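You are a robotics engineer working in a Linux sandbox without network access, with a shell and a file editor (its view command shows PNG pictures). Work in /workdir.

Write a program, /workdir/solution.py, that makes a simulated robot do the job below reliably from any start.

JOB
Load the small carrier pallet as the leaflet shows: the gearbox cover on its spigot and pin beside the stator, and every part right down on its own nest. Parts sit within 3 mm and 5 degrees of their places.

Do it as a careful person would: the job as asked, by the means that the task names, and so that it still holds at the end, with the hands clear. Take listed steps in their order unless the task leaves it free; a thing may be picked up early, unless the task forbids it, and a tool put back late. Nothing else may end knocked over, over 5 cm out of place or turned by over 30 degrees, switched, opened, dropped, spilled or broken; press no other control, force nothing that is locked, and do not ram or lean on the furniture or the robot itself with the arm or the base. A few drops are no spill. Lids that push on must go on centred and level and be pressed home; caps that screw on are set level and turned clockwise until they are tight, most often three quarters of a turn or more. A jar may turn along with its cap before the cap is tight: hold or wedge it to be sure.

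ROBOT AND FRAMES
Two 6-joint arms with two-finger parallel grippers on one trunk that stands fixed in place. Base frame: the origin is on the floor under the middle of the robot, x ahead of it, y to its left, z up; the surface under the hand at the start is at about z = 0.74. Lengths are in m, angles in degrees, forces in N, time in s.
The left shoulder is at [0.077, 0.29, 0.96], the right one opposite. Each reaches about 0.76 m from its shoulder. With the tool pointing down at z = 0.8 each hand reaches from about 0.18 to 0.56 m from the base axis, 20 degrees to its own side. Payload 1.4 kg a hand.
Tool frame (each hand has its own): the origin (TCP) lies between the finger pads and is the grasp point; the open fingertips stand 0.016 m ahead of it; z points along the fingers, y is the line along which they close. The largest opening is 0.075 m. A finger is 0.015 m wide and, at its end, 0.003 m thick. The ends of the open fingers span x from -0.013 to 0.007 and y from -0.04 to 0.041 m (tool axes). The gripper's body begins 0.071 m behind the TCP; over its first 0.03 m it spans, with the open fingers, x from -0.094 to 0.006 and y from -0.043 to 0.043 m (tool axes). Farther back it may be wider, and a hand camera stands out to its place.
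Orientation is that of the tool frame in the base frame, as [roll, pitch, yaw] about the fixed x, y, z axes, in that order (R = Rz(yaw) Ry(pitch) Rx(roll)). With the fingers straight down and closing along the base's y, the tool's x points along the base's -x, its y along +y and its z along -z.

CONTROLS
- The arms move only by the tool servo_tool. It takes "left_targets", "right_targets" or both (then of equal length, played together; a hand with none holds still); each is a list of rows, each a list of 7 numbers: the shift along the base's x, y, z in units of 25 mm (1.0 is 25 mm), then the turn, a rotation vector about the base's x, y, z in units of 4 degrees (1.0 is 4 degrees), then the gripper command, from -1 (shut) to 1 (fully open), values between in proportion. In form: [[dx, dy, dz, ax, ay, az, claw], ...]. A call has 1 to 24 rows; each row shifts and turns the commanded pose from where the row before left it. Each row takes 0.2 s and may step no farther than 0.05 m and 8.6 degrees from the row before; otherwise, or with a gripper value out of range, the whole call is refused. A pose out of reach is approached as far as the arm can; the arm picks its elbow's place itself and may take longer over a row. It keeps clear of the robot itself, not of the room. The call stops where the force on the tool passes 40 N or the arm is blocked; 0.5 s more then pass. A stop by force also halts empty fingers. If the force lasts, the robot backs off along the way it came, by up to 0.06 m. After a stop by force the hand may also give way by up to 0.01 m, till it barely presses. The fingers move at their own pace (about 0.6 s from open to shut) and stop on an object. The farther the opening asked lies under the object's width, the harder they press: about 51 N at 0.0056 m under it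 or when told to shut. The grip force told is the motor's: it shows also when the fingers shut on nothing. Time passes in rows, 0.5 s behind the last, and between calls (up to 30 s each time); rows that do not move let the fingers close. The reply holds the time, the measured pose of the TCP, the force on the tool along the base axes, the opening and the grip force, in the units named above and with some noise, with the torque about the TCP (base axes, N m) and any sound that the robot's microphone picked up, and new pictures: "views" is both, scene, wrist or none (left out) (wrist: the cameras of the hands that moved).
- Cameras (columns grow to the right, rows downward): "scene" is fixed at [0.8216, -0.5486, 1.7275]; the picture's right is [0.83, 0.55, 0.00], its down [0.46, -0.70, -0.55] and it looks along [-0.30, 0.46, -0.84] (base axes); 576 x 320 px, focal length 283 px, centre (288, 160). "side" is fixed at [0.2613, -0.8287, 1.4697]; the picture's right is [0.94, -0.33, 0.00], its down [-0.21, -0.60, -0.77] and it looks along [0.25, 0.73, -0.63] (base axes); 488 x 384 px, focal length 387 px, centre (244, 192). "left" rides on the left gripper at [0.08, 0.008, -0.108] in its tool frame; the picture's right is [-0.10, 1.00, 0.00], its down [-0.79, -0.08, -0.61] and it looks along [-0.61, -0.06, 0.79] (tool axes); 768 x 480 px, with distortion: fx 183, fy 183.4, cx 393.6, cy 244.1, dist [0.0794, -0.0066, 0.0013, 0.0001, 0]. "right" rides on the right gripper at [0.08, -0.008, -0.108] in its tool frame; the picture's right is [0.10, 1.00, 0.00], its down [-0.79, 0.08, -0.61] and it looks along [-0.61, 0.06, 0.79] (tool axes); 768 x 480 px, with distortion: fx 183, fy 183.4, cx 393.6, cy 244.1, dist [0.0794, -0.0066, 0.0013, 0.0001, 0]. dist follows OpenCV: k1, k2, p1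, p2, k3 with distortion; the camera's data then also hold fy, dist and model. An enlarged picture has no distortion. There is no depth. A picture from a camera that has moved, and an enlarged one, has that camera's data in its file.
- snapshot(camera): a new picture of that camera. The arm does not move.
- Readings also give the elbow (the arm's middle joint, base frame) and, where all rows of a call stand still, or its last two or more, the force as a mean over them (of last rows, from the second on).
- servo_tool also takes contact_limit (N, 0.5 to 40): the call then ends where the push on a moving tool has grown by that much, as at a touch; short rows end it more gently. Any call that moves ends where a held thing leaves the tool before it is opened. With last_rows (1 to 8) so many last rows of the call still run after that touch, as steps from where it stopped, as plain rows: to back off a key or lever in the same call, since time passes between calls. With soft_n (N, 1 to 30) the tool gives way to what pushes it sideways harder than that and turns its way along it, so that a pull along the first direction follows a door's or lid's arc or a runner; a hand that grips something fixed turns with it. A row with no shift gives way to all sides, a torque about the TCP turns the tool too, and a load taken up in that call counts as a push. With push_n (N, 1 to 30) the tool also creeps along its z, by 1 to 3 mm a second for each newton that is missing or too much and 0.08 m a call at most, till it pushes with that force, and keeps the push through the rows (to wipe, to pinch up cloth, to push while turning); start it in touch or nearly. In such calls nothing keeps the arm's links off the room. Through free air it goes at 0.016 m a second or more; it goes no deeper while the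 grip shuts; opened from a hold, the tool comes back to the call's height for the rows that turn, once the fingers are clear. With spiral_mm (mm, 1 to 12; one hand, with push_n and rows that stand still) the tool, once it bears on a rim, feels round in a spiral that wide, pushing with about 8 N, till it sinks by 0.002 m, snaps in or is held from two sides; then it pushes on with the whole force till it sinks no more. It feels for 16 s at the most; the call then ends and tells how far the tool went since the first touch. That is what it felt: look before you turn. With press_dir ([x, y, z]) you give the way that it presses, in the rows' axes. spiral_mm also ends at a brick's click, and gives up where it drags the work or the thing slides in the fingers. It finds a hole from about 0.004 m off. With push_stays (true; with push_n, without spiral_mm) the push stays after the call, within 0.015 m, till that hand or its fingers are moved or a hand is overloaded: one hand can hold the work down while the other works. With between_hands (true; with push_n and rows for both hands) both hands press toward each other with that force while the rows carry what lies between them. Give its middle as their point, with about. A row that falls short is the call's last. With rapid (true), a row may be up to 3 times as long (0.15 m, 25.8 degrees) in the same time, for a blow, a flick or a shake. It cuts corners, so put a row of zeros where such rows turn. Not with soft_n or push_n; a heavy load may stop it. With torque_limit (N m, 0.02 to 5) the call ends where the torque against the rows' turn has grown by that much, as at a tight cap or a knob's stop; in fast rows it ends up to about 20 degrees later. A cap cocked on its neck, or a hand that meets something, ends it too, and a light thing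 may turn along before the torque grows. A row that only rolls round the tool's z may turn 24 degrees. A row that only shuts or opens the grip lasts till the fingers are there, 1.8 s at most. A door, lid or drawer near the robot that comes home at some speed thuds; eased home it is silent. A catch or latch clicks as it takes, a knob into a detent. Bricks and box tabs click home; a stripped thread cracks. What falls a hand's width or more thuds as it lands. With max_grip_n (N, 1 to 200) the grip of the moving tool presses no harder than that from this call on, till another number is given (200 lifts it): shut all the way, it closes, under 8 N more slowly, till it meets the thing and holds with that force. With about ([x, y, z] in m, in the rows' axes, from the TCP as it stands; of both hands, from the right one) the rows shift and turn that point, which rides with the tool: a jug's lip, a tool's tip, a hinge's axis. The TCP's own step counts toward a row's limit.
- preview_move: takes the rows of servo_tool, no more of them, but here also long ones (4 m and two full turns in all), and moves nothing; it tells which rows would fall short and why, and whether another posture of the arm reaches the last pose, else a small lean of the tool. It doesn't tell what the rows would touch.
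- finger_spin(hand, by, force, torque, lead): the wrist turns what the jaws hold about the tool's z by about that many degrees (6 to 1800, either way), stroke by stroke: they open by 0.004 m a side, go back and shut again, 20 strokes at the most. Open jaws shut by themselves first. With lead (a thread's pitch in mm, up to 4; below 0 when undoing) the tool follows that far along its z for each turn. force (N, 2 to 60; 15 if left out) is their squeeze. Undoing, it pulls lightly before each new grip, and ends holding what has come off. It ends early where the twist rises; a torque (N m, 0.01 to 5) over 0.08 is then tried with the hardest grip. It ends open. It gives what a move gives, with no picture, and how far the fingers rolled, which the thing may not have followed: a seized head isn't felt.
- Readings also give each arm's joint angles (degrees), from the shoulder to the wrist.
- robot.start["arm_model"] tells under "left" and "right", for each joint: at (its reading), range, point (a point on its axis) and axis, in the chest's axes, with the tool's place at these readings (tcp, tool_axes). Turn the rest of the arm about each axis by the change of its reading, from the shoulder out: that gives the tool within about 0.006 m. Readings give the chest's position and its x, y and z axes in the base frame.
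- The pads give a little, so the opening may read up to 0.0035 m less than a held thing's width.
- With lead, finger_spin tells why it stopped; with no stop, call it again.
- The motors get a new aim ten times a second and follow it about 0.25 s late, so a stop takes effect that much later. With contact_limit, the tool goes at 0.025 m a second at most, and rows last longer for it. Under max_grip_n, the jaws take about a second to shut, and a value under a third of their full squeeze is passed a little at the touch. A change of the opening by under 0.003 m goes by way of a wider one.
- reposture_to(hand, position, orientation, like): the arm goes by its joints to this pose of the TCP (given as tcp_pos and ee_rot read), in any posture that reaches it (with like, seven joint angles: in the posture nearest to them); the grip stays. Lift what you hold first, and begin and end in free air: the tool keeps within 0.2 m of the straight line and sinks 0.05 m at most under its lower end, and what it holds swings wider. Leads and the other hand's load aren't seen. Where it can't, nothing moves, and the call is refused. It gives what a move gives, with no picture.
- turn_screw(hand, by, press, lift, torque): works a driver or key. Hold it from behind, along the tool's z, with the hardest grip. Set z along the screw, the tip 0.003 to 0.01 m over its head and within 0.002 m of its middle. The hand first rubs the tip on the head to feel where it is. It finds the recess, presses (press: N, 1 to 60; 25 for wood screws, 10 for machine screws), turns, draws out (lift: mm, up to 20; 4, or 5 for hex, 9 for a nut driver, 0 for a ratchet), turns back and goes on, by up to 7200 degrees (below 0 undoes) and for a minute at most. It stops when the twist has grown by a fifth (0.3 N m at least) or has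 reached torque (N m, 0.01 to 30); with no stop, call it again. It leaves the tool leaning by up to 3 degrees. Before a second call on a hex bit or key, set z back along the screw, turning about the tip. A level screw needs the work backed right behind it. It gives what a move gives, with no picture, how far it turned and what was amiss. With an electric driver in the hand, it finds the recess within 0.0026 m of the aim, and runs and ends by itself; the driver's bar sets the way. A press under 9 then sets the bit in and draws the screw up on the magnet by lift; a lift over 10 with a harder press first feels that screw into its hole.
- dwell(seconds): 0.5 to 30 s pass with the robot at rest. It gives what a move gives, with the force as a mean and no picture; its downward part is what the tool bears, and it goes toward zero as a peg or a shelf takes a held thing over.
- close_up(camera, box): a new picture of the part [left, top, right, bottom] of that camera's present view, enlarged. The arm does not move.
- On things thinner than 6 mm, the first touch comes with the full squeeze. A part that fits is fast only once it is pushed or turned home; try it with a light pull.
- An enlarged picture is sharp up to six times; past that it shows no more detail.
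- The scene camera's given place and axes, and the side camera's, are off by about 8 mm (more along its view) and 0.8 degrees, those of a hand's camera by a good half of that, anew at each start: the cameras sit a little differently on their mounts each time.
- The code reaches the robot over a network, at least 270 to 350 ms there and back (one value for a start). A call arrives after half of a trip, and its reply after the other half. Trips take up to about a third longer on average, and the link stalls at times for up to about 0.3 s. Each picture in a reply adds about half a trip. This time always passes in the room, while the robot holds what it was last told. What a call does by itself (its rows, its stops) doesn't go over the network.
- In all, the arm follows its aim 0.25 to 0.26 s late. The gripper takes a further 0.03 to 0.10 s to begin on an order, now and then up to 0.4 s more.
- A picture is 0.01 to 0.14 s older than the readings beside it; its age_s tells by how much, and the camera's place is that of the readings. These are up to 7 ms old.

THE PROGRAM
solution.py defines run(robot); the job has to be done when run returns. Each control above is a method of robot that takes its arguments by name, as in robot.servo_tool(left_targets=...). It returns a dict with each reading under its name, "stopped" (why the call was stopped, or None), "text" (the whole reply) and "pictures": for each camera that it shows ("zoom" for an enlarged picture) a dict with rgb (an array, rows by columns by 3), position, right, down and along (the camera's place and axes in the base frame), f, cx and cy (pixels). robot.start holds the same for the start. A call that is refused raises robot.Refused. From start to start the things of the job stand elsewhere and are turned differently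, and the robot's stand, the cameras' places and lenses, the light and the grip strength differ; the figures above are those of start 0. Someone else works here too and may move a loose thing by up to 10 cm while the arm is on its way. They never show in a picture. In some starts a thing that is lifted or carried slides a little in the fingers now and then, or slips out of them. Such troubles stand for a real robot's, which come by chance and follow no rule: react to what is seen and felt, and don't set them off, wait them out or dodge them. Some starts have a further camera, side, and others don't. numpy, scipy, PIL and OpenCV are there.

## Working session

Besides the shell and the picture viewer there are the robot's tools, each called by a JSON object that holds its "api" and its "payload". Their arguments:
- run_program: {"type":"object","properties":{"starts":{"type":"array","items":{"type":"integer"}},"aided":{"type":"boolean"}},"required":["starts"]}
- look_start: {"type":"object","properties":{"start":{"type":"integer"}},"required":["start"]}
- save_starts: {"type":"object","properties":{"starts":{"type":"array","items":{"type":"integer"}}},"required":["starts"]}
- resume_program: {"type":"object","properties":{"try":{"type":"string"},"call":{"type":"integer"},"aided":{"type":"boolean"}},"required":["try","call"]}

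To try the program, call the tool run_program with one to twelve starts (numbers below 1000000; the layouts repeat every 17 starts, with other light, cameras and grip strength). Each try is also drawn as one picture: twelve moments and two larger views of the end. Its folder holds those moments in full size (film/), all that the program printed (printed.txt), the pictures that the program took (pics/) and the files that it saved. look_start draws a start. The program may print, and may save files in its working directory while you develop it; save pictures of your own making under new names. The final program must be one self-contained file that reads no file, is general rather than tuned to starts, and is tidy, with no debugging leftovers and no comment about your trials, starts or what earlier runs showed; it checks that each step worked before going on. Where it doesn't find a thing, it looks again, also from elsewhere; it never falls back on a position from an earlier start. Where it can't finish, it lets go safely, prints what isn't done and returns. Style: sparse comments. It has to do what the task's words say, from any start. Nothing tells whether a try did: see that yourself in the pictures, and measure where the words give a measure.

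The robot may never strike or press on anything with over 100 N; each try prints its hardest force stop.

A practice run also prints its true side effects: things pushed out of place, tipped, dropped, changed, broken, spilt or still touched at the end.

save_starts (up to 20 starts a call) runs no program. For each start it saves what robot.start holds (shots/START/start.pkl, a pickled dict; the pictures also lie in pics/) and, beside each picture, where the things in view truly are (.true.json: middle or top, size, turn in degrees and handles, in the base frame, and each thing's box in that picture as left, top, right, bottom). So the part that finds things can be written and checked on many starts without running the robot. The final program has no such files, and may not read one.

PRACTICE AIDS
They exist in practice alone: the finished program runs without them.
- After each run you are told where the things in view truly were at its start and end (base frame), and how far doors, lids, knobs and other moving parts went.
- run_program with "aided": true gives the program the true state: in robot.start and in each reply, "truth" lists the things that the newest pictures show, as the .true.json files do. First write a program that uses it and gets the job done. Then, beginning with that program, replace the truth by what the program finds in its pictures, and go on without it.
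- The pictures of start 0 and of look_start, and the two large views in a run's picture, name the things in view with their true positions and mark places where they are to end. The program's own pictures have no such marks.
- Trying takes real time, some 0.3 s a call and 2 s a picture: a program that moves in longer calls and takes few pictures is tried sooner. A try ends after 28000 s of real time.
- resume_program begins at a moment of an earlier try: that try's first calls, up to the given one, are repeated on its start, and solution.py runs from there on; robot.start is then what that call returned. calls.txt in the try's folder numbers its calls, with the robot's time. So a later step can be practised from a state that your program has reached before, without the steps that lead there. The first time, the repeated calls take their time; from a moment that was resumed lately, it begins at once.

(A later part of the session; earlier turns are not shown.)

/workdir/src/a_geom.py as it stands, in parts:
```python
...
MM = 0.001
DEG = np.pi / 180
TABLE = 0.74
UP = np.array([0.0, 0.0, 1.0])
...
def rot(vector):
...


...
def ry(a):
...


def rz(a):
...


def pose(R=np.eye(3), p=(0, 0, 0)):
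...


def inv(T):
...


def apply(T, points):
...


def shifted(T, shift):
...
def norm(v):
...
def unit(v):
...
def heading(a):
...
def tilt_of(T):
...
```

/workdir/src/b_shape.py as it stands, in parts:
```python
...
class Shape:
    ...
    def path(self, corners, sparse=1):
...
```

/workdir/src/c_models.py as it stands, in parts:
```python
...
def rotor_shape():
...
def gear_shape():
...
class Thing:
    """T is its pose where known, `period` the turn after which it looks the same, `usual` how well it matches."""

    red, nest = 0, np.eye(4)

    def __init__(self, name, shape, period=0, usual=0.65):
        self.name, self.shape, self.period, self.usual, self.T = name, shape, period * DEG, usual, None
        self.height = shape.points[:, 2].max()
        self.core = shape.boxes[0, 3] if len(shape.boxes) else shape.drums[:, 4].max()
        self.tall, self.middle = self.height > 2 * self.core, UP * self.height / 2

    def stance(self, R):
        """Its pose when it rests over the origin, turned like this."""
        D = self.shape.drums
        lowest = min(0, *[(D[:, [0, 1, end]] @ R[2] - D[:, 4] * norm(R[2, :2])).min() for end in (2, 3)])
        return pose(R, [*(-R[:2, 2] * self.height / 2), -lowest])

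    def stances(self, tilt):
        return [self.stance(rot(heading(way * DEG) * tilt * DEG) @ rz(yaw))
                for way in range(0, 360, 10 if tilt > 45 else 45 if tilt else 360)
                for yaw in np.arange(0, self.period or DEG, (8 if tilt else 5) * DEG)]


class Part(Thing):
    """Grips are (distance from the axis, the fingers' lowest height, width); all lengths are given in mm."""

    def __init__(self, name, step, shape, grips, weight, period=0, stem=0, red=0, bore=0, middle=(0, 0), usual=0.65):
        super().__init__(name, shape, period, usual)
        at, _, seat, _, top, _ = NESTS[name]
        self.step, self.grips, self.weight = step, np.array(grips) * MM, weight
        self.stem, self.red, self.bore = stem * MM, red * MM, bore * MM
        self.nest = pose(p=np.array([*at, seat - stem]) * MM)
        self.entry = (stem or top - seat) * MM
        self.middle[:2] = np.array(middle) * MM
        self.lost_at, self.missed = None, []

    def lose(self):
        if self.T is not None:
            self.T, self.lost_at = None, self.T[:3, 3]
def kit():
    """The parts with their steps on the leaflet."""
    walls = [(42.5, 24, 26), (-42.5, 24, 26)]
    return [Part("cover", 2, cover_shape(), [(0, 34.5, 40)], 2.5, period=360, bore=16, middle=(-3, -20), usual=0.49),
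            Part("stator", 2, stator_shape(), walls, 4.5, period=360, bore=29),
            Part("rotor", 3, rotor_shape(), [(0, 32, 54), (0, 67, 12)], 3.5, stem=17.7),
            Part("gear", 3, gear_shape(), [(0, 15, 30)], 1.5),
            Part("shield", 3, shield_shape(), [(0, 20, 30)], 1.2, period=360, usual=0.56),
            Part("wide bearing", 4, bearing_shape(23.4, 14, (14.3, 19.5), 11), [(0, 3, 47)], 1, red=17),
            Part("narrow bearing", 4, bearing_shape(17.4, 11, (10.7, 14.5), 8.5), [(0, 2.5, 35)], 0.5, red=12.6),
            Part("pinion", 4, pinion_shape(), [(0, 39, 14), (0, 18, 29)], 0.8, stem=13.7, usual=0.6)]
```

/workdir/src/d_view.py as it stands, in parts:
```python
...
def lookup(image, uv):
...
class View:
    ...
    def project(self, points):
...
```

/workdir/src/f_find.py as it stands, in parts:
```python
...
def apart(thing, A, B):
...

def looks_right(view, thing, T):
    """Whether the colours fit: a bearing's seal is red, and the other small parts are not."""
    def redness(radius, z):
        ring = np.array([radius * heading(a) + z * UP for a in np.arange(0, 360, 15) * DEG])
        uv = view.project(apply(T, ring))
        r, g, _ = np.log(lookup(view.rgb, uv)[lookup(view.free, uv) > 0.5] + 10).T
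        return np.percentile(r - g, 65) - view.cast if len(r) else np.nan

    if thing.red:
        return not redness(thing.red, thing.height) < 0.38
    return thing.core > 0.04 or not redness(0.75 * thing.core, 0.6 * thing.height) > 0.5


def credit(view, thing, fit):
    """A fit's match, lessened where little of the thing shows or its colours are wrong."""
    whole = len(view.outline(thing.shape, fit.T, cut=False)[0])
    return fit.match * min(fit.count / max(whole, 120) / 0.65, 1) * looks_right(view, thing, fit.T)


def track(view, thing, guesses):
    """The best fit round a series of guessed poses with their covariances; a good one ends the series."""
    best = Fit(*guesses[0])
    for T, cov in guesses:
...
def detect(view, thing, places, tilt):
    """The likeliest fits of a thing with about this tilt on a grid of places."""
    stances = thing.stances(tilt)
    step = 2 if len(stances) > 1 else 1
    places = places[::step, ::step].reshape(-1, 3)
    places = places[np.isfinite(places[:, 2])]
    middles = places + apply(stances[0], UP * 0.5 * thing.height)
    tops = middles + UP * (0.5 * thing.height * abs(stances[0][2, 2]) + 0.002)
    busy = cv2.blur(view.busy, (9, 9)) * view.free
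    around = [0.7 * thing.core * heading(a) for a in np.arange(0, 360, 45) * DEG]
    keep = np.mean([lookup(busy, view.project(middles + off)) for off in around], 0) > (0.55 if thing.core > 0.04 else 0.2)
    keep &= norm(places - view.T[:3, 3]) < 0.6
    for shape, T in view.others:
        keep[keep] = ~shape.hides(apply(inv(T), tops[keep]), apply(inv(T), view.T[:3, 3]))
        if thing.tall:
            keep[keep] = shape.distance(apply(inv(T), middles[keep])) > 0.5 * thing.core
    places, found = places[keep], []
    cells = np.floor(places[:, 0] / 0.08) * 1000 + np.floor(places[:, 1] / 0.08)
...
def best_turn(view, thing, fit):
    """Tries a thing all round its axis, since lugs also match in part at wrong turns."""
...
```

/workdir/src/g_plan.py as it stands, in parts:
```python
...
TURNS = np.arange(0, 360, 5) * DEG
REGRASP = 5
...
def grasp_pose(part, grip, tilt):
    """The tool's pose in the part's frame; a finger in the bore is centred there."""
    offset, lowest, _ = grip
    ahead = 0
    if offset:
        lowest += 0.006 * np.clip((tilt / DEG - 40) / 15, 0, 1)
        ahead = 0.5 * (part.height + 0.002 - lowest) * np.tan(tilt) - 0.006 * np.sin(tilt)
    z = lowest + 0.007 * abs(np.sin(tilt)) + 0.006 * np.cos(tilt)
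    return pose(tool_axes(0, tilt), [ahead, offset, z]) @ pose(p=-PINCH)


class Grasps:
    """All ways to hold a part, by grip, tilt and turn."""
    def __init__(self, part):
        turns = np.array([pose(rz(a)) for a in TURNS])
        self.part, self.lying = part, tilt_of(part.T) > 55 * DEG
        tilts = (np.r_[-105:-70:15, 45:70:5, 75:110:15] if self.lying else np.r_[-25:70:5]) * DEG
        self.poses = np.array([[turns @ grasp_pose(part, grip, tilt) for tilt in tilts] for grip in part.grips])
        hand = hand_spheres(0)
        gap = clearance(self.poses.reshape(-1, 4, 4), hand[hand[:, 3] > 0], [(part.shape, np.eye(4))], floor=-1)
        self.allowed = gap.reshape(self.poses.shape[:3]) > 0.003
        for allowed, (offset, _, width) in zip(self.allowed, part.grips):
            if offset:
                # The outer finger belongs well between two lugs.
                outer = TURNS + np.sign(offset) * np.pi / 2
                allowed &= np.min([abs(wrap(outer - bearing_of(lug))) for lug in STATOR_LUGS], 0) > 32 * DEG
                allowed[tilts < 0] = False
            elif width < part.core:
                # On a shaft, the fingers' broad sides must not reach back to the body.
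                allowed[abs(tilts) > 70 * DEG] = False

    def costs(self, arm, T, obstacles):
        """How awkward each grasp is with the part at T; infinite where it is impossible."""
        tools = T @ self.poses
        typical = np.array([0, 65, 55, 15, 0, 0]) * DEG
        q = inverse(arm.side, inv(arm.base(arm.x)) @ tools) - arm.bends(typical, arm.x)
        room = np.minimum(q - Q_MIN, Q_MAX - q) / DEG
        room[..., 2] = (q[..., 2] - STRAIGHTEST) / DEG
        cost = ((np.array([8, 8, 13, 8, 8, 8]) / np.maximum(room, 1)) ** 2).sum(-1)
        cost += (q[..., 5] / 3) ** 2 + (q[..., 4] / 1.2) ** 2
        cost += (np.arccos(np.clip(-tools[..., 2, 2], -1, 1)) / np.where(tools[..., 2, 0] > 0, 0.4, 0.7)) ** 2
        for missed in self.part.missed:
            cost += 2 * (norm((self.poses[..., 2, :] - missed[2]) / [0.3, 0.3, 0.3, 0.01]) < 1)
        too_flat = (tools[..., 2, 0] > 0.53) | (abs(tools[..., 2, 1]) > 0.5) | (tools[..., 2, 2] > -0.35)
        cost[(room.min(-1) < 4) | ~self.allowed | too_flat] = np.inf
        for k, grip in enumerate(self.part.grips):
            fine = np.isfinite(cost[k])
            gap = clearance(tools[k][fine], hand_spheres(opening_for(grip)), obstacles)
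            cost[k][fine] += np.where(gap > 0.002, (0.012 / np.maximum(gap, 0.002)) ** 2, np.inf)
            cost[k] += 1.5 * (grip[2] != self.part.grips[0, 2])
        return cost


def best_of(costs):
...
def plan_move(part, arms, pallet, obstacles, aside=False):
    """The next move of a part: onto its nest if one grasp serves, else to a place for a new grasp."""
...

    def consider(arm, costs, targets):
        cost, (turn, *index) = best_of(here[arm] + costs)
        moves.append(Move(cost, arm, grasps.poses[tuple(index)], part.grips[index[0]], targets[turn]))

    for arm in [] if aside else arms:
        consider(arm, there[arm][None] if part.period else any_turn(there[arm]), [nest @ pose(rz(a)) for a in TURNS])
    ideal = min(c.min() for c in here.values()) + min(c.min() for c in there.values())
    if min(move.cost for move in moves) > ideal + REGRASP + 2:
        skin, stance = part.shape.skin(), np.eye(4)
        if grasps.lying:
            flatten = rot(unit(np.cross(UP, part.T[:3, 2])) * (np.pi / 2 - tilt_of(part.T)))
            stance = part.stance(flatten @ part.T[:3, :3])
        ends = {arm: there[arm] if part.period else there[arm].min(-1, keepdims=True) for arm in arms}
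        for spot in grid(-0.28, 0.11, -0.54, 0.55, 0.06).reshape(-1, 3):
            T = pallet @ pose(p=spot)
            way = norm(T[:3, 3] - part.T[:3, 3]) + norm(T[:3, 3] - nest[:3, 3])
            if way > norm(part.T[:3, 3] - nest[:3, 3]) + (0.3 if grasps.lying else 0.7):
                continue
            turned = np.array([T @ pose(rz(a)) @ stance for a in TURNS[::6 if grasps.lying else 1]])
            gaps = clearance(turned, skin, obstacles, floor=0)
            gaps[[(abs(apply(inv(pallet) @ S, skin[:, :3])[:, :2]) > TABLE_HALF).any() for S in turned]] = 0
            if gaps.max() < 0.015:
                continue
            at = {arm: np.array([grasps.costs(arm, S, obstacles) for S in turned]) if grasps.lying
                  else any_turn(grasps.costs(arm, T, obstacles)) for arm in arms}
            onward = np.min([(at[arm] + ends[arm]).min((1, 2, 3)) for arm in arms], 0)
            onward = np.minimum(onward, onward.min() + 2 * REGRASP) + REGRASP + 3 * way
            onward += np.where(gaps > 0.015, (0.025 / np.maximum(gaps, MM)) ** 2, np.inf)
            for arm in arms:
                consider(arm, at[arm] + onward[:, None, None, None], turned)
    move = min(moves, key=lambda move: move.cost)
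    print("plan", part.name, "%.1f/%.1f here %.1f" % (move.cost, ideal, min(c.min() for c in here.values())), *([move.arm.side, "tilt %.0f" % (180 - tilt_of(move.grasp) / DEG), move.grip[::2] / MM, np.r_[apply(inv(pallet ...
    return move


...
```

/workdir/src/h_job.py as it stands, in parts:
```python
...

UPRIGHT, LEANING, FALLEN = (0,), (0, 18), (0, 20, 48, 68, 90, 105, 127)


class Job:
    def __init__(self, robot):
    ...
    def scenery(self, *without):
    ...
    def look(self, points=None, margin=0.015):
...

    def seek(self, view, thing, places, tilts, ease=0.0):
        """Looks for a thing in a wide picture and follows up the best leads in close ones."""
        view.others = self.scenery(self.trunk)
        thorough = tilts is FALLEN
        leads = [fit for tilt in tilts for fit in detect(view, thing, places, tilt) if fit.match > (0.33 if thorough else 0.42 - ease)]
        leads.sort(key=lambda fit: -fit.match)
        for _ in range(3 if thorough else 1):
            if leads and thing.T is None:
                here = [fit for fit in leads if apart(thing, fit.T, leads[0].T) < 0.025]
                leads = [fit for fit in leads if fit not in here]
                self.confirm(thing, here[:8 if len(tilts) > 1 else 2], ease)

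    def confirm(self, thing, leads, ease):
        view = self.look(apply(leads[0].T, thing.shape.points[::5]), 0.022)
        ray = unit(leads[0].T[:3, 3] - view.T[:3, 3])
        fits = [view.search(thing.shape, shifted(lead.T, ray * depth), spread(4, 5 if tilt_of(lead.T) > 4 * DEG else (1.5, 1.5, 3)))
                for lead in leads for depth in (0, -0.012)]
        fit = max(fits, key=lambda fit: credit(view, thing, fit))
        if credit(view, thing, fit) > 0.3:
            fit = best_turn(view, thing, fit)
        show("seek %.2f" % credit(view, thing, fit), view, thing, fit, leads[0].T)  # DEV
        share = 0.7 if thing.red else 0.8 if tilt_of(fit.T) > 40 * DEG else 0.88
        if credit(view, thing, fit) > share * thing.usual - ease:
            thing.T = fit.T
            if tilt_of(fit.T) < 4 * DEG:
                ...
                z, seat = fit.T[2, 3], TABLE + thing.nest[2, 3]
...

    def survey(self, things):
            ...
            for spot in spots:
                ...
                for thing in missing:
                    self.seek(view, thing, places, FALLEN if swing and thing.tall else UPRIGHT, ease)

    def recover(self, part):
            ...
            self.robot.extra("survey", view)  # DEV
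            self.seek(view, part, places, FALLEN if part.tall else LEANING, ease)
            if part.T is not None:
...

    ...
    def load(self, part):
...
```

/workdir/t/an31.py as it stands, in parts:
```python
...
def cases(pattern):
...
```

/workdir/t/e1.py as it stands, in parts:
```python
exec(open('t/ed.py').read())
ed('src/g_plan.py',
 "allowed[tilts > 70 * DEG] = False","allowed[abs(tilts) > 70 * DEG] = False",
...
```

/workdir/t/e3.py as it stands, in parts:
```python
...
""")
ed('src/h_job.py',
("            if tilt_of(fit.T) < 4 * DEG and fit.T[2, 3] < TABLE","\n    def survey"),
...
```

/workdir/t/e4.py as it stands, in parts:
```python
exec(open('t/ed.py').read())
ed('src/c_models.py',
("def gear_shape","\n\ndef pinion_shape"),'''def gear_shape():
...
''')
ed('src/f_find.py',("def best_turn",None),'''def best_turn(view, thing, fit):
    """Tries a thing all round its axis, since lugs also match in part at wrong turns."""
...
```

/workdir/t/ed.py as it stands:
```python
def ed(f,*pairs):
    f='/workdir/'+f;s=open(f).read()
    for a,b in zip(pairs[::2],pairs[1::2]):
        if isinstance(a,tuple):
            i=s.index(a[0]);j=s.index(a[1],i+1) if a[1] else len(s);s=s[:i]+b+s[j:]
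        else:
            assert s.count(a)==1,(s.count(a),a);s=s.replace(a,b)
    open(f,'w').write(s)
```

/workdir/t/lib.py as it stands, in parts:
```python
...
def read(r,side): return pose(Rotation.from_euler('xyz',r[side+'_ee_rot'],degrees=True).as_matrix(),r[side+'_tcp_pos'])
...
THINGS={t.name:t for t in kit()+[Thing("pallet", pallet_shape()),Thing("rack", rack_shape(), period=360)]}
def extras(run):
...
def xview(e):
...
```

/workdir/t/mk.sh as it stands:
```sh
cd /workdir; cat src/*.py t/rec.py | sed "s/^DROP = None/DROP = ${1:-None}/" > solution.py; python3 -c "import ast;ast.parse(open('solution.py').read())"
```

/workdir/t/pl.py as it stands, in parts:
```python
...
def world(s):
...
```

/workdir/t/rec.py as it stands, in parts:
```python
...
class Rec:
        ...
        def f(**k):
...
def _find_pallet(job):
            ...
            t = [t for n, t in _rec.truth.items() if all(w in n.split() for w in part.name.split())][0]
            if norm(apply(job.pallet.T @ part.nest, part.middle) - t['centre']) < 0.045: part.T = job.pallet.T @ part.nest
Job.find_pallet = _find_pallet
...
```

View /workdir/t/a.png

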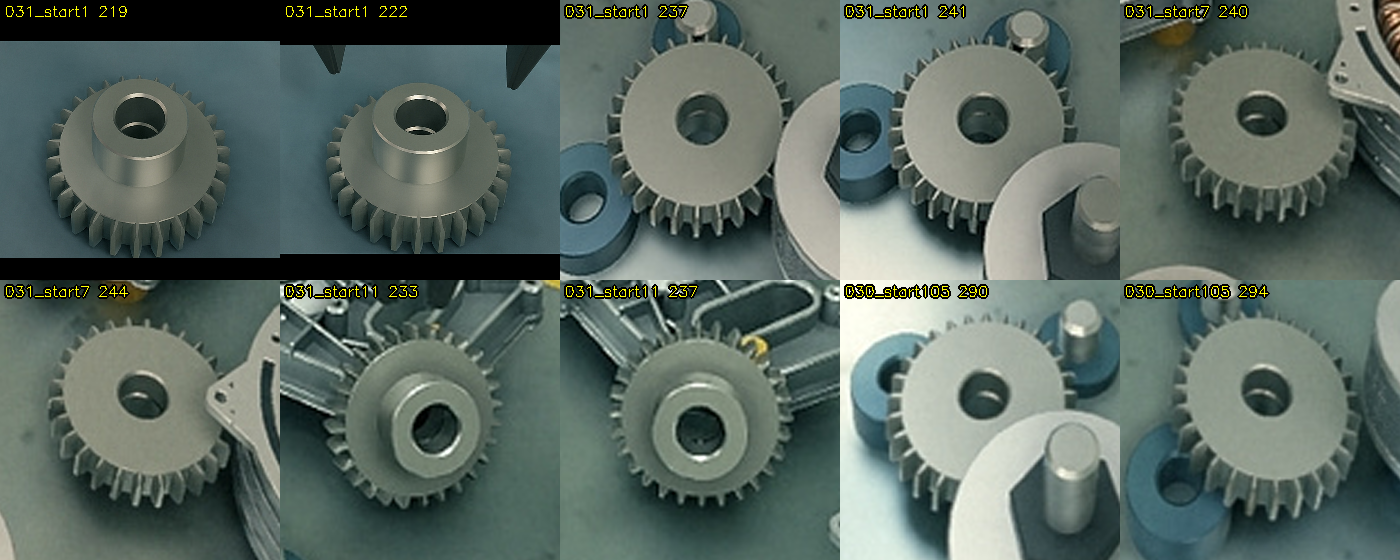

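View /workdir/t/b.png

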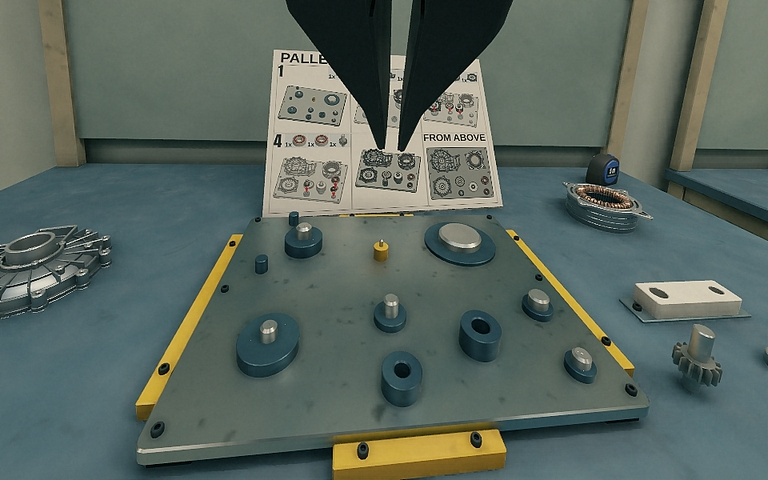

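```bash
cd /workdir && cat > t/an34.py <<'EOF'
exec(open('t/an31.py').read().split("if __name__")[0])
def ripple(view,T):
    o=[]
    for z in (0.001,0.010):
        rim=np.array([0.0275*heading(a)+z*UP for a in np.arange(0,361,2)*DEG])
        d=np.diff(lookup(view.tone,view.project(apply(T,rim)))[:,0]); d=np.tanh(d/0.05)
        p=abs(np.fft.rfft(d))**2;o.append(p[27:34].sum()/p.sum())
    return max(o)
for pat in sys.argv[1:]:
  for r,name,c0,c1 in cases(pat):
    if name!='gear': continue
    E=extras(r);L=load(r);th=THINGS[name];P=[e for e in E if e['tag']=='pallet'][-1]['prior']
    tp=[t for l in L[:30] for t in l[2].get('truth') or [] if t['name']=='small carrier pallet']
    W=pose(rz((tp[0]['yaw']+90)*DEG),[*tp[0]['centre'][:2],TABLE])@inv(P)
    job=Job.__new__(Job);job.pallet=THINGS['pallet'];job.pallet.T=P
    for e in [e for e in E if e['tag']=='survey' and c0<=e['call']<=c1][:2]:
        t=[t for l in L[:e['call']+1] for t in l[2].get('truth') or [] if all(w in t['name'].split() for w in name.split())][-1]
        c=apply(inv(W),t['centre']);x,y,_=apply(inv(P),c)
        places=job.places(x-.15,x+.15,y-.15,y+.15,th.nest[2,3])
        v=xview(e);t0=time.time()
        fits=sorted([f for tilt in (0,20,48,68,90,135,180) for f in detect(v,th,places,tilt)],key=lambda f:-f.match)
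        D=lambda f:norm(apply(f.T,th.middle)-c)/MM
        S=lambda f:'%.2f d%d t%d r%.2f,'%(f.match,D(f),tilt_of(f.T)/DEG,ripple(v,f.T))
        print(r,e['call'],'tilt',t['tilt'],'|',*[S(f) for f in fits if D(f)<25][:5],'| false',*[S(f) for f in sorted([f for f in fits if D(f)>=25 and f.match>.33],key=lambda f:-ripple(v,f.T))[:2]],'%.0fs'%(time.time()-t0),flush=True)
EOF
(python3 t/an34.py '031_start1' '031_start7' '031_start4' > t/o1.txt 2>&1 &) ; python3 t/an34.py '031_start1[0-6]' '030_start105' '031_start[69]' > t/o2.txt 2>&1; sleep 20; cat t/o1.txt t/o2.txt
```

```text
031_start1 237 tilt 177 | 0.76 d1 t177 r0.41, 0.76 d1 t177 r0.41, 0.76 d1 t177 r0.41, 0.76 d1 t177 r0.41, | false 0.38 d122 t93 r0.18, 0.46 d40 t1 r0.17, 7s
031_start1 241 tilt 177 | 0.22 d24 t0 r0.10, 0.15 d20 t0 r0.10, | false 0.52 d211 t45 r0.19, 0.59 d63 t88 r0.18, 5s
031_start7 240 tilt 180 | 0.21 d21 t176 r0.09, 0.21 d21 t176 r0.09, 0.21 d21 t176 r0.09, 0.21 d21 t176 r0.09, | false 0.69 d134 t140 r0.26, 0.65 d142 t74 r0.17, 7s
031_start7 244 tilt 180 | 0.20 d19 t0 r0.10, | false 0.40 d76 t21 r0.24, 0.40 d141 t86 r0.24, 8s
031_start4 217 tilt 0 | | false 0.43 d89 t92 r0.16, 0.58 d95 t88 r0.14, 2s
031_start4 220 tilt 0 | | false 0.35 d205 t67 r0.16, 0.34 d120 t90 r0.15, 3s
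031_start11 233 tilt 63 | 0.66 d0 t63 r0.72, 0.62 d2 t63 r0.52, 0.54 d3 t71 r0.47, 0.51 d4 t72 r0.43, 0.47 d13 t23 r0.13, | false 0.43 d56 t50 r0.19, 0.52 d50 t49 r0.18, 8s
031_start11 237 tilt 63 | 0.59 d5 t47 r0.10, 0.58 d9 t23 r0.31, 0.57 d7 t50 r0.11, 0.57 d5 t53 r0.11, 0.57 d6 t70 r0.25, | false 0.60 d178 t140 r0.27, 0.34 d129 t24 r0.12, 8s
031_start16 286 tilt 15 | 0.49 d3 t1 r0.35, 0.42 d14 t20 r0.34, 0.40 d7 t12 r0.38, 0.38 d10 t23 r0.44, 0.36 d10 t25 r0.29, | false 0.36 d184 t140 r0.21, 0.40 d158 t93 r0.20, 5s
030_start105 287 tilt 176 | 0.69 d0 t176 r0.49, 0.69 d0 t176 r0.49, 0.69 d0 t176 r0.49, 0.69 d0 t176 r0.49, | false 0.51 d84 t45 r0.23, 0.43 d92 t45 r0.17, 6s
030_start105 290 tilt 176 | 0.71 d2 t177 r0.34, 0.71 d2 t177 r0.34, 0.71 d2 t177 r0.34, 0.71 d2 t177 r0.34, | false 0.66 d143 t50 r0.25, 0.60 d66 t86 r0.17, 6s
```

```bash
cd /workdir && python3 - <<'EOF'
import sys; sys.path.insert(0,'t')
from ed import ed
ed('src/c_models.py',
'''    red, nest = 0, np.eye(4)
''','''    red, teeth, nest = 0, 0, np.eye(4)
''',
'''for way in range(0, 360, 10 if tilt > 45 else 45 if tilt else 360)''','''for way in range(0, 360, 360 if tilt % 180 == 0 else 10 if 45 < tilt < 150 else 45)''',
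'''period=0, stem=0, red=0, bore=0, middle''','''period=0, stem=0, red=0, teeth=0, bore=0, middle''',
'''self.step, self.grips, self.weight = step, np.array(grips) * MM, weight''','''self.step, self.grips, self.weight, self.teeth = step, np.array(grips) * MM, weight, teeth''',
'''            Part("rotor", 3, rotor_shape(), [(0, 32, 54), (0, 67, 12)], 3.5, stem=17.7),
            Part("gear", 3, gear_shape(), [(0, 15, 30)], 1.5),
''','''            Part("gear", 3, gear_shape(), [(0, 15, 30), (0, 1, 58)], 1.5, teeth=30),
            Part("rotor", 3, rotor_shape(), [(0, 32, 54), (0, 67, 12)], 3.5, stem=17.7),
''')
ed('src/f_find.py',
('def looks_right','def credit'),'''def looks_right(view, thing, T):
    """Whether the surface fits: only a bearing's seal is red, and a tipped gear shows its teeth."""
    def ring(radius, z):
        a = np.arange(0, 361, 2) * DEG
        return view.project(apply(T, np.c_[radius * np.cos(a), radius * np.sin(a), z + 0 * a]))

    def redness(uv):
        r, g, _ = np.log(lookup(view.rgb, uv)[lookup(view.free, uv) > 0.5] + 10).T
        return np.percentile(r - g, 65) - view.cast if len(r) else np.nan

    def ripple(uv):
        power = abs(np.fft.rfft(np.tanh(20 * np.diff(lookup(view.tone, uv)[:, 0])))) ** 2
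        return power[thing.teeth - 3:thing.teeth + 4].sum() / (power.sum() + 1e-9)

    if thing.red:
        return not redness(ring(thing.red, thing.height)) < 0.38
    if thing.teeth and tilt_of(T) > 30 * DEG:
        return max(ripple(ring(0.95 * thing.core, z * MM)) for z in (1, 10)) > 0.3
    return thing.core > 0.04 or not redness(ring(0.75 * thing.core, 0.6 * thing.height)) > 0.5


''',
'''around = [0.7 * thing.core * heading(a)''','''around = [(0.9 if thing.teeth else 0.7) * thing.core * heading(a)''')
EOF
sed -i 's/(0,20,48,68,90,135,180)/(0,20,48,68,135,160,180)/' t/an34.py
(python3 t/an34.py '031_start1' '031_start7' > t/o1.txt 2>&1 &) ; python3 t/an34.py '031_start1[0-6]' '030_start105' > t/o2.txt 2>&1; sleep 2; cat t/o1.txt t/o2.txt; cat t/an30.py
```

```text
031_start1 237 tilt 177 | 0.76 d0 t176 r0.42, 0.75 d1 t177 r0.41, 0.75 d1 t175 r0.42, 0.73 d3 t176 r0.44, 0.00 d21 t174 r0.07, | false 0.46 d40 t1 r0.17, 0.35 d171 t22 r0.14, 6s
031_start1 241 tilt 177 | 0.74 d0 t177 r0.40, 0.73 d1 t178 r0.38, 0.72 d0 t175 r0.39, 0.22 d24 t0 r0.10, 0.15 d22 t0 r0.10, | false 0.46 d150 t23 r0.16, 0.44 d147 t23 r0.15, 5s
031_start7 240 tilt 180 | 0.70 d1 t179 r0.57, 0.70 d2 t179 r0.57, 0.56 d4 t175 r0.49, | false 0.39 d121 t16 r0.14, 0.39 d138 t22 r0.13, 7s
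031_start7 244 tilt 180 | 0.71 d0 t179 r0.58, 0.70 d0 t179 r0.58, | false 0.34 d74 t16 r0.15, 0.35 d77 t5 r0.13, 7s
031_start11 233 tilt 63 | 0.66 d0 t63 r0.72, 0.62 d2 t63 r0.52, 0.54 d3 t71 r0.47, 0.51 d4 t72 r0.43, 0.47 d12 t151 r0.43, | false 0.36 d113 t170 r0.36, 0.41 d140 t26 r0.16, 7s
031_start11 237 tilt 63 | 0.58 d9 t23 r0.31, 0.54 d7 t26 r0.20, 0.46 d12 t161 r0.35, 0.44 d12 t175 r0.36, 0.40 d13 t0 r0.12, | false 0.37 d73 t12 r0.14, 0.34 d129 t24 r0.12, 7s
031_start16 286 tilt 15 | 0.49 d3 t1 r0.33, 0.42 d14 t20 r0.34, 0.40 d7 t12 r0.38, 0.38 d10 t23 r0.44, 0.36 d10 t25 r0.29, | false 0.43 d92 t18 r0.09, 0.36 d109 t0 r0.07, 4s
030_start105 287 tilt 176 | 0.69 d0 t176 r0.49, 0.57 d0 t174 r0.46, | false 0.38 d134 t21 r0.17, 0.39 d164 t17 r0.15, 5s
030_start105 290 tilt 176 | 0.71 d2 t177 r0.34, 0.71 d2 t177 r0.35, | false 0.45 d117 t13 r0.07, 0.46 d183 t18 r0.07, 5s
exec(open('t/lib.py').read())
import collections
D=collections.defaultdict(list)
for d in sorted(sum([glob.glob('runs/%s_*'%a) for a in sys.argv[1:]],[])):
    r=d.split('/')[-1]
    try: E=extras(r)
    except Exception: continue
    if not E: continue
    L=load(r);P=[e for e in E if e['tag']=='pallet'][-1]['prior']
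    tp=[t for l in L[:30] for t in l[2].get('truth') or [] if t['name']=='small carrier pallet']
    if not tp: continue
    W=pose(rz((tp[0]['yaw']+90)*DEG),[*tp[0]['centre'][:2],TABLE])@inv(P)
    last={};TR=[]
    for l in L:
        for t in l[2].get('truth') or []: last[t['name']]=t
        TR.append(dict(last))
    for e in E:
        tag=e['tag'].split()[0]
        if tag in('seek','sight','held') and e['name']!='rack':
            th=THINGS[e['name']]
            t=[t for n,t in TR[e['call']].items() if all(w in n.split() for w in th.name.split())]
            if not t: continue
            ok=norm(apply(W@e['T'],th.middle)-t[0]['centre'])<.022 and abs(tilt_of(e['T'])/DEG-(t[0]['tilt'] if not th.red else 90-abs(90-t[0]['tilt'])))<12
            D[e['name'],tag,ok].append(float(e['tag'].split()[1]) if tag=='seek' else e['match'])
np.set_printoptions(precision=2)
for k,v in sorted(D.items()):
    v=np.sort(v);print(k,len(v),(v[:6],round(np.median(v),2)) if k[2] else v[-6:])
```

```bash
cd /workdir && python3 t/an30.py 027 028 030 031; cat t/an32.py; cat t/pl2.py | head -40
```

```text
('cover', 'held', np.True_) 102 (array([0.38, 0.39, 0.39, 0.39, 0.4 , 0.4 ]), np.float64(0.53))
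('cover', 'seek', np.True_) 30 (array([0.51, 0.53, 0.53, 0.54, 0.54, 0.56]), np.float64(0.6))
('cover', 'sight', np.False_) 1 [0.14]
('cover', 'sight', np.True_) 106 (array([0.42, 0.45, 0.46, 0.47, 0.47, 0.49]), np.float64(0.57))
('gear', 'held', np.True_) 54 (array([0.6 , 0.6 , 0.61, 0.61, 0.62, 0.62]), np.float64(0.7))
('gear', 'seek', np.False_) 104 [0.46 0.46 0.46 0.47 0.5  0.51]
('gear', 'seek', np.True_) 24 (array([0.69, 0.72, 0.73, 0.73, 0.73, 0.74]), np.float64(0.78))
('gear', 'sight', np.False_) 1 [0.41]
('gear', 'sight', np.True_) 81 (array([0.6 , 0.62, 0.63, 0.65, 0.65, 0.66]), np.float64(0.73))
('narrow bearing', 'held', np.True_) 50 (array([0.63, 0.66, 0.66, 0.67, 0.68, 0.69]), np.float64(0.76))
('narrow bearing', 'seek', np.True_) 25 (array([0.6 , 0.61, 0.75, 0.77, 0.77, 0.78]), np.float64(0.81))
('narrow bearing', 'sight', np.False_) 1 [0.02]
('narrow bearing', 'sight', np.True_) 53 (array([0.69, 0.71, 0.72, 0.73, 0.74, 0.74]), np.float64(0.79))
('pinion', 'held', np.True_) 129 (array([0.5 , 0.51, 0.52, 0.52, 0.53, 0.53]), np.float64(0.64))
('pinion', 'seek', np.False_) 131 [0.39 0.39 0.4  0.41 0.41 0.42]
('pinion', 'seek', np.True_) 33 (array([0.49, 0.5 , 0.5 , 0.53, 0.53, 0.54]), np.float64(0.7))
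('pinion', 'sight', np.False_) 1 [0.02]
('pinion', 'sight', np.True_) 180 (array([0.28, 0.29, 0.5 , 0.52, 0.54, 0.54]), np.float64(0.66))
('rotor', 'held', np.True_) 75 (array([0.54, 0.54, 0.55, 0.55, 0.58, 0.6 ]), np.float64(0.7))
('rotor', 'seek', np.False_) 58 [0.41 0.42 0.43 0.43 0.43 0.49]
('rotor', 'seek', np.True_) 26 (array([0.29, 0.44, 0.56, 0.57, 0.66, 0.73]), np.float64(0.78))
('rotor', 'sight', np.True_) 78 (array([0.51, 0.53, 0.56, 0.57, 0.57, 0.57]), np.float64(0.79))
('shield', 'held', np.True_) 50 (array([0.5 , 0.52, 0.53, 0.53, 0.55, 0.55]), np.float64(0.6))
('shield', 'seek', np.False_) 4 [0.25 0.32 0.39 0.41]
('shield', 'seek', np.True_) 28 (array([0.61, 0.61, 0.61, 0.62, 0.62, 0.62]), np.float64(0.64))
('shield', 'sight', np.True_) 56 (array([0.52, 0.53, 0.54, 0.56, 0.56, 0.56]), np.float64(0.63))
('stator', 'held', np.True_) 107 (array([0.34, 0.55, 0.56, 0.57, 0.57, 0.57]), np.float64(0.66))
('stator', 'seek', np.True_) 40 (array([0.69, 0.72, 0.73, 0.73, 0.73, 0.74]), np.float64(0.77))
('stator', 'sight', np.False_) 3 [0.06 0.07 0.14]
('stator', 'sight', np.True_) 123 (array([0.63, 0.65, 0.66, 0.66, 0.66, 0.67]), np.float64(0.75))
('wide bearing', 'held', np.True_) 49 (array([0.62, 0.62, 0.65, 0.67, 0.67, 0.68]), np.float64(0.76))
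('wide bearing', 'seek', np.True_) 23 (array([0.7 , 0.73, 0.76, 0.77, 0.77, 0.79]), np.float64(0.84))
('wide bearing', 'sight', np.True_) 51 (array([0.73, 0.74, 0.74, 0.74, 0.74, 0.75]), np.float64(0.82))
exec(open('t/lib.py').read())
for a in sys.argv[1:]:
  r,cs=a.split(':');E=extras(rundir(r))
  for e in E:
    if str(e['call']) in cs.split(',') and 'name' in e:
        v=xview(e);th=THINGS[e['name']];f=Fit(e['T'],None,e['match'],e['count']);t0=time.time()
        o=[]
        for g in best_lean,best_turn,best_lean:
            o.append('%.2f t%.0f'%(credit(v,th,f),tilt_of(f.T)/DEG));f=g(v,th,f)
        print(a,e['call'],o,'%.2f t%.0f'%(credit(v,th,f),tilt_of(f.T)/DEG),f.T[:3,3],yaw_of(f.T)/DEG,time.time()-t0)
import sys
A=sys.argv[1:];sys.argv=['x','none']
__name__='x'
exec(open('t/pl.py').read())
j=world(6)
for p in j.parts[:2]: p.T=j.pallet.T@p.nest
p=[q for q in j.parts if q.name==A[0]][0]
if p.name=='pinion':
    for o in j.parts[:7]: o.T=j.pallet.T@o.nest
for tilt in A[1:]:
  for S in p.stances(int(tilt))[::6]:
    p.T=shifted(S,[.453,-.386,TABLE]);t0=time.time();print(tilt,round(bearing_of(p.T[:3,2])/DEG),end=' ');plan_move(p,j.arms,j.pallet.T,j.scenery(p));print('%.0fs'%(time.time()-t0),end=' ')
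```

```bash
cd /workdir && python3 - <<'EOF'
import sys; sys.path.insert(0,'t')
from ed import ed
ed('src/c_models.py',
'1.5, teeth=30)','1.5, teeth=30, usual=0.7)',
'''        self.lost_at, self.missed = None, []
''','''        self.lost_at, self.missed = None, []
        # The tilts at which it may come to rest after a fall.
        self.tilts = (0, 20, 48, 68, 90, 105, 127) if self.tall else (0, 20, 48, 68, 135, 160, 180) if teeth else (0, 18, 36)
''')
ed('src/h_job.py',
'''UPRIGHT, LEANING, FALLEN = (0,), (0, 18), (0, 20, 48, 68, 90, 105, 127)


''','',
('    def seek(','        view = self.look(apply(leads[0]'),'''    def seek(self, view, thing, places, fallen, ease):
        """Looks for a thing in a wide picture and follows up the best leads in close ones."""
        view.others = self.scenery(self.trunk)
        leads = [fit for tilt in (thing.tilts if fallen else [0]) for fit in detect(view, thing, places, tilt)
                 if fit.match > (0.33 if fallen else 0.42 - ease)]
        leads.sort(key=lambda fit: -fit.match)
        for _ in range(3 if fallen else 1):
            if leads and thing.T is None:
                here = [fit for fit in leads if apart(thing, fit.T, leads[0].T) < 0.025]
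                leads = [fit for fit in leads if fit not in here]
                self.confirm(thing, here[:8 if fallen else 2], fallen, ease)

    def confirm(self, thing, leads, fallen, ease):
''',
'''        if credit(view, thing, fit) > 0.3:
            fit = best_turn(view, thing, fit)
''','''        for improve in (best_lean, best_turn, best_lean) if fallen and not thing.tall else (best_turn,):
            if credit(view, thing, fit) > 0.22:
                fit = improve(view, thing, fit)
''',
'FALLEN if swing and thing.tall else UPRIGHT, ease)','bool(swing) and thing.core < 0.04 and thing is not self.rack, ease)',
'FALLEN if part.tall else LEANING, ease)','True, ease)')
ed('src/g_plan.py',
'''    z = lowest + 0.007 * abs(np.sin(tilt)) + 0.006 * np.cos(tilt)
''','''    z = lowest + 0.007 * abs(np.sin(tilt)) + 0.006 * max(np.cos(tilt), 0)
''',
('        self.part, self.lying =','        self.poses ='),'''        self.part, self.lying, self.upturned = part, tilt_of(part.T) > 55 * DEG, part.teeth and tilt_of(part.T) > 110 * DEG
        tilts = (np.r_[-140:-80:5] if self.upturned else np.r_[-105:-70:15, 30:70:5, 75:110:15] if self.lying else np.r_[-25:70:5]) * DEG
''',
'elif width < part.core:','elif width < 1.2 * part.core:',
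'(tools[..., 2, 0] > 0.53) |','(tools[..., 2, 0] > (0.9 if self.upturned else 0.53)) |',
'''    if min(move.cost for move in moves) > ideal + REGRASP + 2:''','''    if min(move.cost for move in moves) >= ideal + REGRASP + 2:''',
('            flatten =','        ends ='),'''            # No grasp turns a part right over, so it is let go just above the table, tilted enough to land upright.
            tilt, hover = (62 * DEG, 0.012) if grasps.upturned else (90 * DEG, 0)
            righting = rot(unit(np.cross(UP, part.T[:3, 2])) * (tilt - tilt_of(part.T)))
            stance = shifted(part.stance(righting @ part.T[:3, :3]), UP * hover)
''',
'(0.3 if grasps.lying else 0.7)','(0.3 if grasps.lying and part.tall else 0.7)',
'np.minimum(onward, onward.min() + 2 * REGRASP) +','np.minimum(onward, 0 if grasps.upturned else onward.min() + 2 * REGRASP) +')
EOF
cat t/pl.py | head -30
cat > t/pl3.py <<'EOF'
import sys
sys.argv=['x','none']
__name__='x'
exec(open('t/pl.py').read())
j=world(6)
for p in j.parts[:2]: p.T=j.pallet.T@p.nest
p=[q for q in j.parts if q.name=='gear'][0]
for xy,tilt in (((-.085,-.03),177),((-.01,-.05),179.9),((-.01,.05),179),((-.1,.06),165),((-.25,-.1),178),((-.1,-.3),178),((-.1,-.3),136)):
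    S=p.stance(rot(heading(1.)*tilt*DEG))
    p.T=shifted(S,apply(j.pallet.T,[*xy,.0227*(abs(np.array(xy))<.15).all()]));t0=time.time();print(xy,tilt,end=' ');plan_move(p,j.arms,j.pallet.T,j.scenery(p));print('%.0fs'%(time.time()-t0),end=' ')
EOF
python3 t/pl3.py
```

```text
exec(open('/workdir/t/lib.py').read())
import json
np.set_printoptions(precision=0)
FULL={'cover':'small gearbox cover','stator':'small wound stator','rotor':'finished rotor','gear':'small drive gear','shield':'small end shield','wide bearing':'wide sealed bearing','narrow bearing':'narrow sealed bearing','pinion':'pinion shaft'}
def world(s):
    class R: start=pickle.load(open(f'/workdir/shots/{s}/start.pkl','rb'))
    th={t['name']:t for f in glob.glob(f'/workdir/shots/{s}/pics/*.true.json') for t in json.load(open(f))['things']}
    j=Job(R);P=lambda t:pose(rz((t['yaw']+90)*DEG),[*t['centre'][:2],t['foot_top_z'][0]])
    j.pallet.T=levelled(P(th['small carrier pallet']));j.leaflet.T=j.pallet.T@pose(p=[.187,0,0])
    for p in j.parts:
        t=th[FULL[p.name]];p.T=P(t)@pose(p=[0,.0215*(p.name=='cover'),0])
        if t['tilt']>45: p.T=pose(rz((t['yaw']+90)*DEG)@ry(t['tilt']*DEG),t['centre'])@pose(p=-UP*p.height/2)
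    return j
if __name__=='__main__':
  for s in sys.argv[2:]:
    j=world(s)
    for p in j.parts:
        if p.name in sys.argv[1] or sys.argv[1]=='all':
            t0=time.time();print(s,'r%.0f'%(1000*min(norm((p.T[:3,3]-shoulder(a.side))[:2]) for a in j.arms)),getattr(j.blocker(p),'name',''),end=' ')
            plan_move(p,j.arms,j.pallet.T,j.scenery(p))
            if time.time()-t0>8: print('   %.0fs'%(time.time()-t0))
        p.T=j.pallet.T@p.nest
if __name__=='__main__' and sys.argv[1]=='lying':
    j=world(6)
    for p in j.parts[:2]: p.T=j.pallet.T@p.nest
    for p in j.parts[2],j.parts[7]:
      if p.name=='pinion':
        for o in j.parts[:7]: o.T=j.pallet.T@o.nest
      for S in p.stances([90])[::6]:
        p.T=shifted(S,[.453,-.366,TABLE]);t0=time.time();print(round(bearing_of(p.T[:3,2])/DEG),end=' ');plan_move(p,j.arms,j.pallet.T,j.scenery(p));print('%.0fs'%(time.time()-t0),end=' ')
(-0.085, -0.03) 177 plan gear inf/inf here 4.2
6s (-0.01, -0.05) 179.9 plan gear inf/inf here 3.7
5s (-0.01, 0.05) 179 plan gear inf/inf here 4.4
6s (-0.1, 0.06) 165 plan gear inf/inf here 3.9
7s (-0.25, -0.1) 178 plan gear inf/inf here 2.9
10s (-0.1, -0.3) 178 plan gear inf/inf here 5.6
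8s (-0.1, -0.3) 136 plan gear inf/inf here inf
9s 
```

```bash
cd /workdir && cat > t/pl4.py <<'EOF'
exec(open('t/pl3.py').read().split('for xy')[0])
for xy,tilt in (((-.085,-.03),177),((-.01,-.05),179.9),((-.1,-.3),178),((-.1,-.3),136)):
    p.T=shifted(p.stance(rot(heading(1.)*tilt*DEG)),apply(j.pallet.T,[*xy,.0227*(abs(np.array(xy))<.15).all()]))
    g=Grasps(p);print(np.min([g.costs(a,p.T,j.scenery(p)) for a in j.arms],0).min(-1)[1])
print(g.allowed.any(-1)*1)
for t,h in (62,.012),(62,.02),(68,.012),(68,.02):
    print(t,h,np.min([g.costs(j.arms[1],shifted(pose(rz(a))@p.stance(ry(t*DEG)),apply(j.pallet.T,[-.22,-.18,h])),j.scenery(p)) for a in TURNS[::6]],0).min(-1)[1])
print(p.stance(ry(62*DEG))*1000,p.stance(ry(136*DEG))*1000)
EOF
python3 t/pl4.py
```

```text
[ 4.  5.  5.  9. inf inf inf inf inf inf inf inf]
[ 4.  4.  4.  7. inf inf inf inf inf inf inf inf]
[ 6.  6.  6. inf inf inf inf inf inf inf inf inf]
[inf inf inf inf inf inf inf inf inf inf inf inf]
[[0 0 0 0 0 0 0 0 0 0 0 0]
 [1 1 1 1 1 1 1 1 1 1 1 1]]
62 0.012 [inf inf inf inf 23.  8.  7.  6.  5.  4.  3.  3.]
62 0.02 [inf inf inf inf 10.  8.  7.  6.  5.  4.  3.  3.]
68 0.012 [inf inf inf 13.  8.  7.  5.  5.  4.  3.  3.  2.]
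68 0.02 [inf inf 24.  9.  8.  6.  5.  5.  4.  3.  3.  2.]
[[ 469.    0.  883.  -11.]
 [   0. 1000.    0.   -0.]
 [-883.    0.  469.   26.]
 [   0.    0.    0. 1000.]] [[-719.    0.  695.   -9.]
 [   0. 1000.    0.   -0.]
 [-695.    0. -719.   29.]
 [   0.    0.    0. 1000.]]
```

```bash
cd /workdir && python3 - <<'EOF'
import sys; sys.path.insert(0,'t')
from ed import ed
ed('src/g_plan.py','np.r_[-140:-80:5]','np.r_[-135:-110:5, 115:140:5]','(62 * DEG, 0.012)','(65 * DEG, 0.023)')
EOF
python3 t/pl3.py; sh t/mk.sh "{0:0.5,'cover':0.0,'stator':0.0,'gear':1,'shield':0.8,'rotor':0.3}"
```

```text
(-0.085, -0.03) 177 plan gear inf/inf here 4.6
7s (-0.01, -0.05) 179.9 plan gear inf/inf here 4.0
7s (-0.01, 0.05) 179 plan gear inf/inf here 4.6
7s (-0.1, 0.06) 165 plan gear 22.7/inf here 4.4 right tilt 115 [ 0. 58.] [-225.   10.   49.  -30.] [  24.   61.   59.   58.  -53. -100.] [ 66.  53.  95.  44.  56. -44.]
7s (-0.25, -0.1) 178 plan gear inf/inf here 3.2
8s (-0.1, -0.3) 178 plan gear inf/inf here 5.9
8s (-0.1, -0.3) 136 plan gear inf/inf here inf
8s 
```

```bash
cd /workdir && python3 - <<'EOF'
import sys; sys.path.insert(0,'t')
from ed import ed
ed('src/g_plan.py','np.r_[-135:-110:5, 115:140:5]','np.r_[-129, 129]',
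('        if grasps.lying:\n            # No grasp','        ends ='),'''        if grasps.upturned:
            # No grasp turns a part right over, so it is let go just above the table, leaning enough to land upright.
            _, (_, k, turn) = best_of(np.min(list(here.values()), 0))
            stance = shifted(part.stance(ry((66 if k else -66) * DEG) @ rz(-TURNS[turn])), UP * 0.026)
        elif grasps.lying:
            flatten = rot(unit(np.cross(UP, part.T[:3, 2])) * (np.pi / 2 - tilt_of(part.T)))
            stance = part.stance(flatten @ part.T[:3, :3])
''')
EOF
sed -i 's/((-.1,-.3),136))/((-.25,-.1),136))/' t/pl3.py; python3 t/pl3.py
```

```text
(-0.085, -0.03) 177 plan gear 24.6/inf here 5.2 right tilt 129 [ 0. 58.] [-226. -110.   52.  -95.] [ 16.  38. 106.   4. -43. -53.] [ 55.  57.  98.  63.  53. -44.]
3s (-0.01, -0.05) 179.9 plan gear 24.0/inf here 4.5 right tilt 129 [ 0. 58.] [-226. -110.   52. -165.] [ 24.  40. 108. -21.  11.   9.] [ 55.  57.  98.  63.  53. -44.]
3s (-0.01, 0.05) 179 plan gear 24.5/inf here 4.9 right tilt 129 [ 0. 58.] [-274.  -70.   52.   10.] [36. 50. 89. -7. 25. 21.] [  5.  54. 107.  57. -55.  45.]
4s (-0.1, 0.06) 165 plan gear 24.4/inf here 5.0 right tilt 129 [ 0. 58.] [-274.  -70.   52.  125.] [ 29.  55.  65.  52. -39. -92.] [  5.  54. 107.  57. -55.  45.]
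4s (-0.25, -0.1) 178 plan gear 23.3/inf here 4.5 right tilt 129 [ 0. 58.] [-274. -130.   52.   75.] [ 13.  18. 158. -33. -40. -45.] [ -6.  56. 104.  67. -48.  32.]
5s (-0.1, -0.3) 178 plan gear 25.7/inf here 6.3 right tilt 129 [ 0. 58.] [-274. -130.   52.   55.] [-22.  35. 121.  -1. -48. -62.] [ -6.  56. 104.  67. -48.  32.]
4s (-0.25, -0.1) 136 plan gear 13.0/inf here 2.0 right tilt 129 [ 0. 58.] [-230.   -6.   52.   65.] [ 21.  31. 115.  38.  -5.  52.] [ 47.  24. 158. -67.  15.   7.]
5s 
```

```bash
cd /workdir && python3 - <<'EOF'
import sys; sys.path.insert(0,'t')
from ed import ed
ed('t/rec.py',"- t['centre']) < 0.045:","- t['centre']) < 0.045 and t['tilt'] < 4:")
EOF
sh t/mk.sh "{0:0.0,'shield':1}"; sed -n 232,240p runs/031_start7/calls.txt | cut -c1-100; cat t/s.sh
```

```text
232 468.5 s servo_tool
233 471.0 s servo_tool
234 472.8 s servo_tool
235 473.9 s reposture_to
236 475.3 s servo_tool
237 477.8 s servo_tool
238 480.2 s servo_tool
239 480.5 s close_up
240 481.3 s close_up
#!/bin/sh
# summary of the latest run of each given start
for s in "$@"; do d=$(ls -d /workdir/runs/*_start$s | tail -1); echo "== $d"; grep -v -e '  tap' -e '  down' -e '^  #' -e '  slid' -e '  shut' $d/out.txt | sed 's/stopped in row//;s/(the readings.*one//;s/; the commanded.*one//;s/\. / /g' | sed '/^plan/s/\] \[[^]]*\] \[[^]]*\]$/]/' | cut -c1-150 | head -${N:-40}; done
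```

{"api": "resume_program", "payload": {"try": "031_start7", "call": 238, "aided": true}}

```text
start 7: the program ran to its end; ended at 1306 s after 286 calls; force stops 0; side effects: none; picture: runs/032_start7/film.png
truly, at the start (base frame, m): small gearbox cover middle [0.617, 0.323, 0.763], turned -84.0 degrees; small wound stator middle [0.634, -0.513, 0.762], turned 13.0 degrees; small end shield middle [0.398, 0.247, 0.756], turned 145.0 degrees; small drive gear middle [0.458, -0.358, 0.753], turned 77.0 degrees; pinion shaft middle [0.426, -0.273, 0.77], turned -85.0 degrees; finished rotor middle [0.411, -0.515, 0.782], turned 125.0 degrees; wide sealed bearing middle [0.373, -0.186, 0.747], turned -178.0 degrees; narrow sealed bearing middle [0.377, -0.36, 0.745], turned -45.0 degrees; small carrier pallet middle [0.57, -0.05, 0.766], turned -90.0 degrees
truly, at the end (base frame, m): small gearbox cover middle [0.64, 0.033, 0.801], turned -90.0 degrees; small wound stator middle [0.64, -0.155, 0.789], turned -90.0 degrees; small end shield middle [0.398, 0.247, 0.756], turned 145.0 degrees; small drive gear middle [0.579, -0.097, 0.775], turned 102.0 degrees; pinion shaft middle [0.426, -0.273, 0.77], turned -85.0 degrees; finished rotor middle [0.486, -0.12, 0.806], turned 176.0 degrees; wide sealed bearing middle [0.373, -0.186, 0.747], turned -178.0 degrees; narrow sealed bearing middle [0.377, -0.36, 0.745], turned -45.0 degrees
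ave up gear
Not on its nest: gear, shield, wide bearing, narrow bearing, pinion
```

```bash
cd /workdir && grep -v -e '  tap' -e 'pallet' runs/032_start7/out.txt | cut -c1-140 | awk 'NR<8 || /plan/{f=1} f' | grep -v 'seek 0.[0-4]' | head -50
```

```text
  #27 leaflet m0.96 n32 [13.5 -34.8 -0.4 0. 0.2 4. ]
  #34 seek 0.80 rack m0.80 n343 [1.4 0.3 -1. 0.5 -1.5 0.3]
  #35 seek 0.71 narrow bearing m0.86 n111 [0.5 0. -0.4 -0. -0.2 -0. ] truth [377. -360.] 0 -45.0 0
  #36 seek 0.68 pinion m0.68 n197 [-0.2 -0.3 0.6 -0. 0.3 0.1] truth [426. -273.] 0 -85.0 0
  #41 seek 0.83 wide bearing m0.83 n280 [-0.6 -1.4 2.1 -0.5 0.1 0. ] truth [373. -186.] 0 -178.0 0
  #51 seek 0.68 shield m0.68 n368 [0.4 -0. -1. 0.1 0.6 0. ] truth [398. 247.] 0 145.0 0
  #155 seek 0.52 gear m0.52 n129 [1.6 -1.7 -1.4 -0.5 -0.2 -0. ] truth [579. -97.] 22 102.0 180
gear: it was not found
Stopped: gave up gear
Not on its nest: gear, shield, wide bearing, narrow bearing, pinion
cpu 421
```

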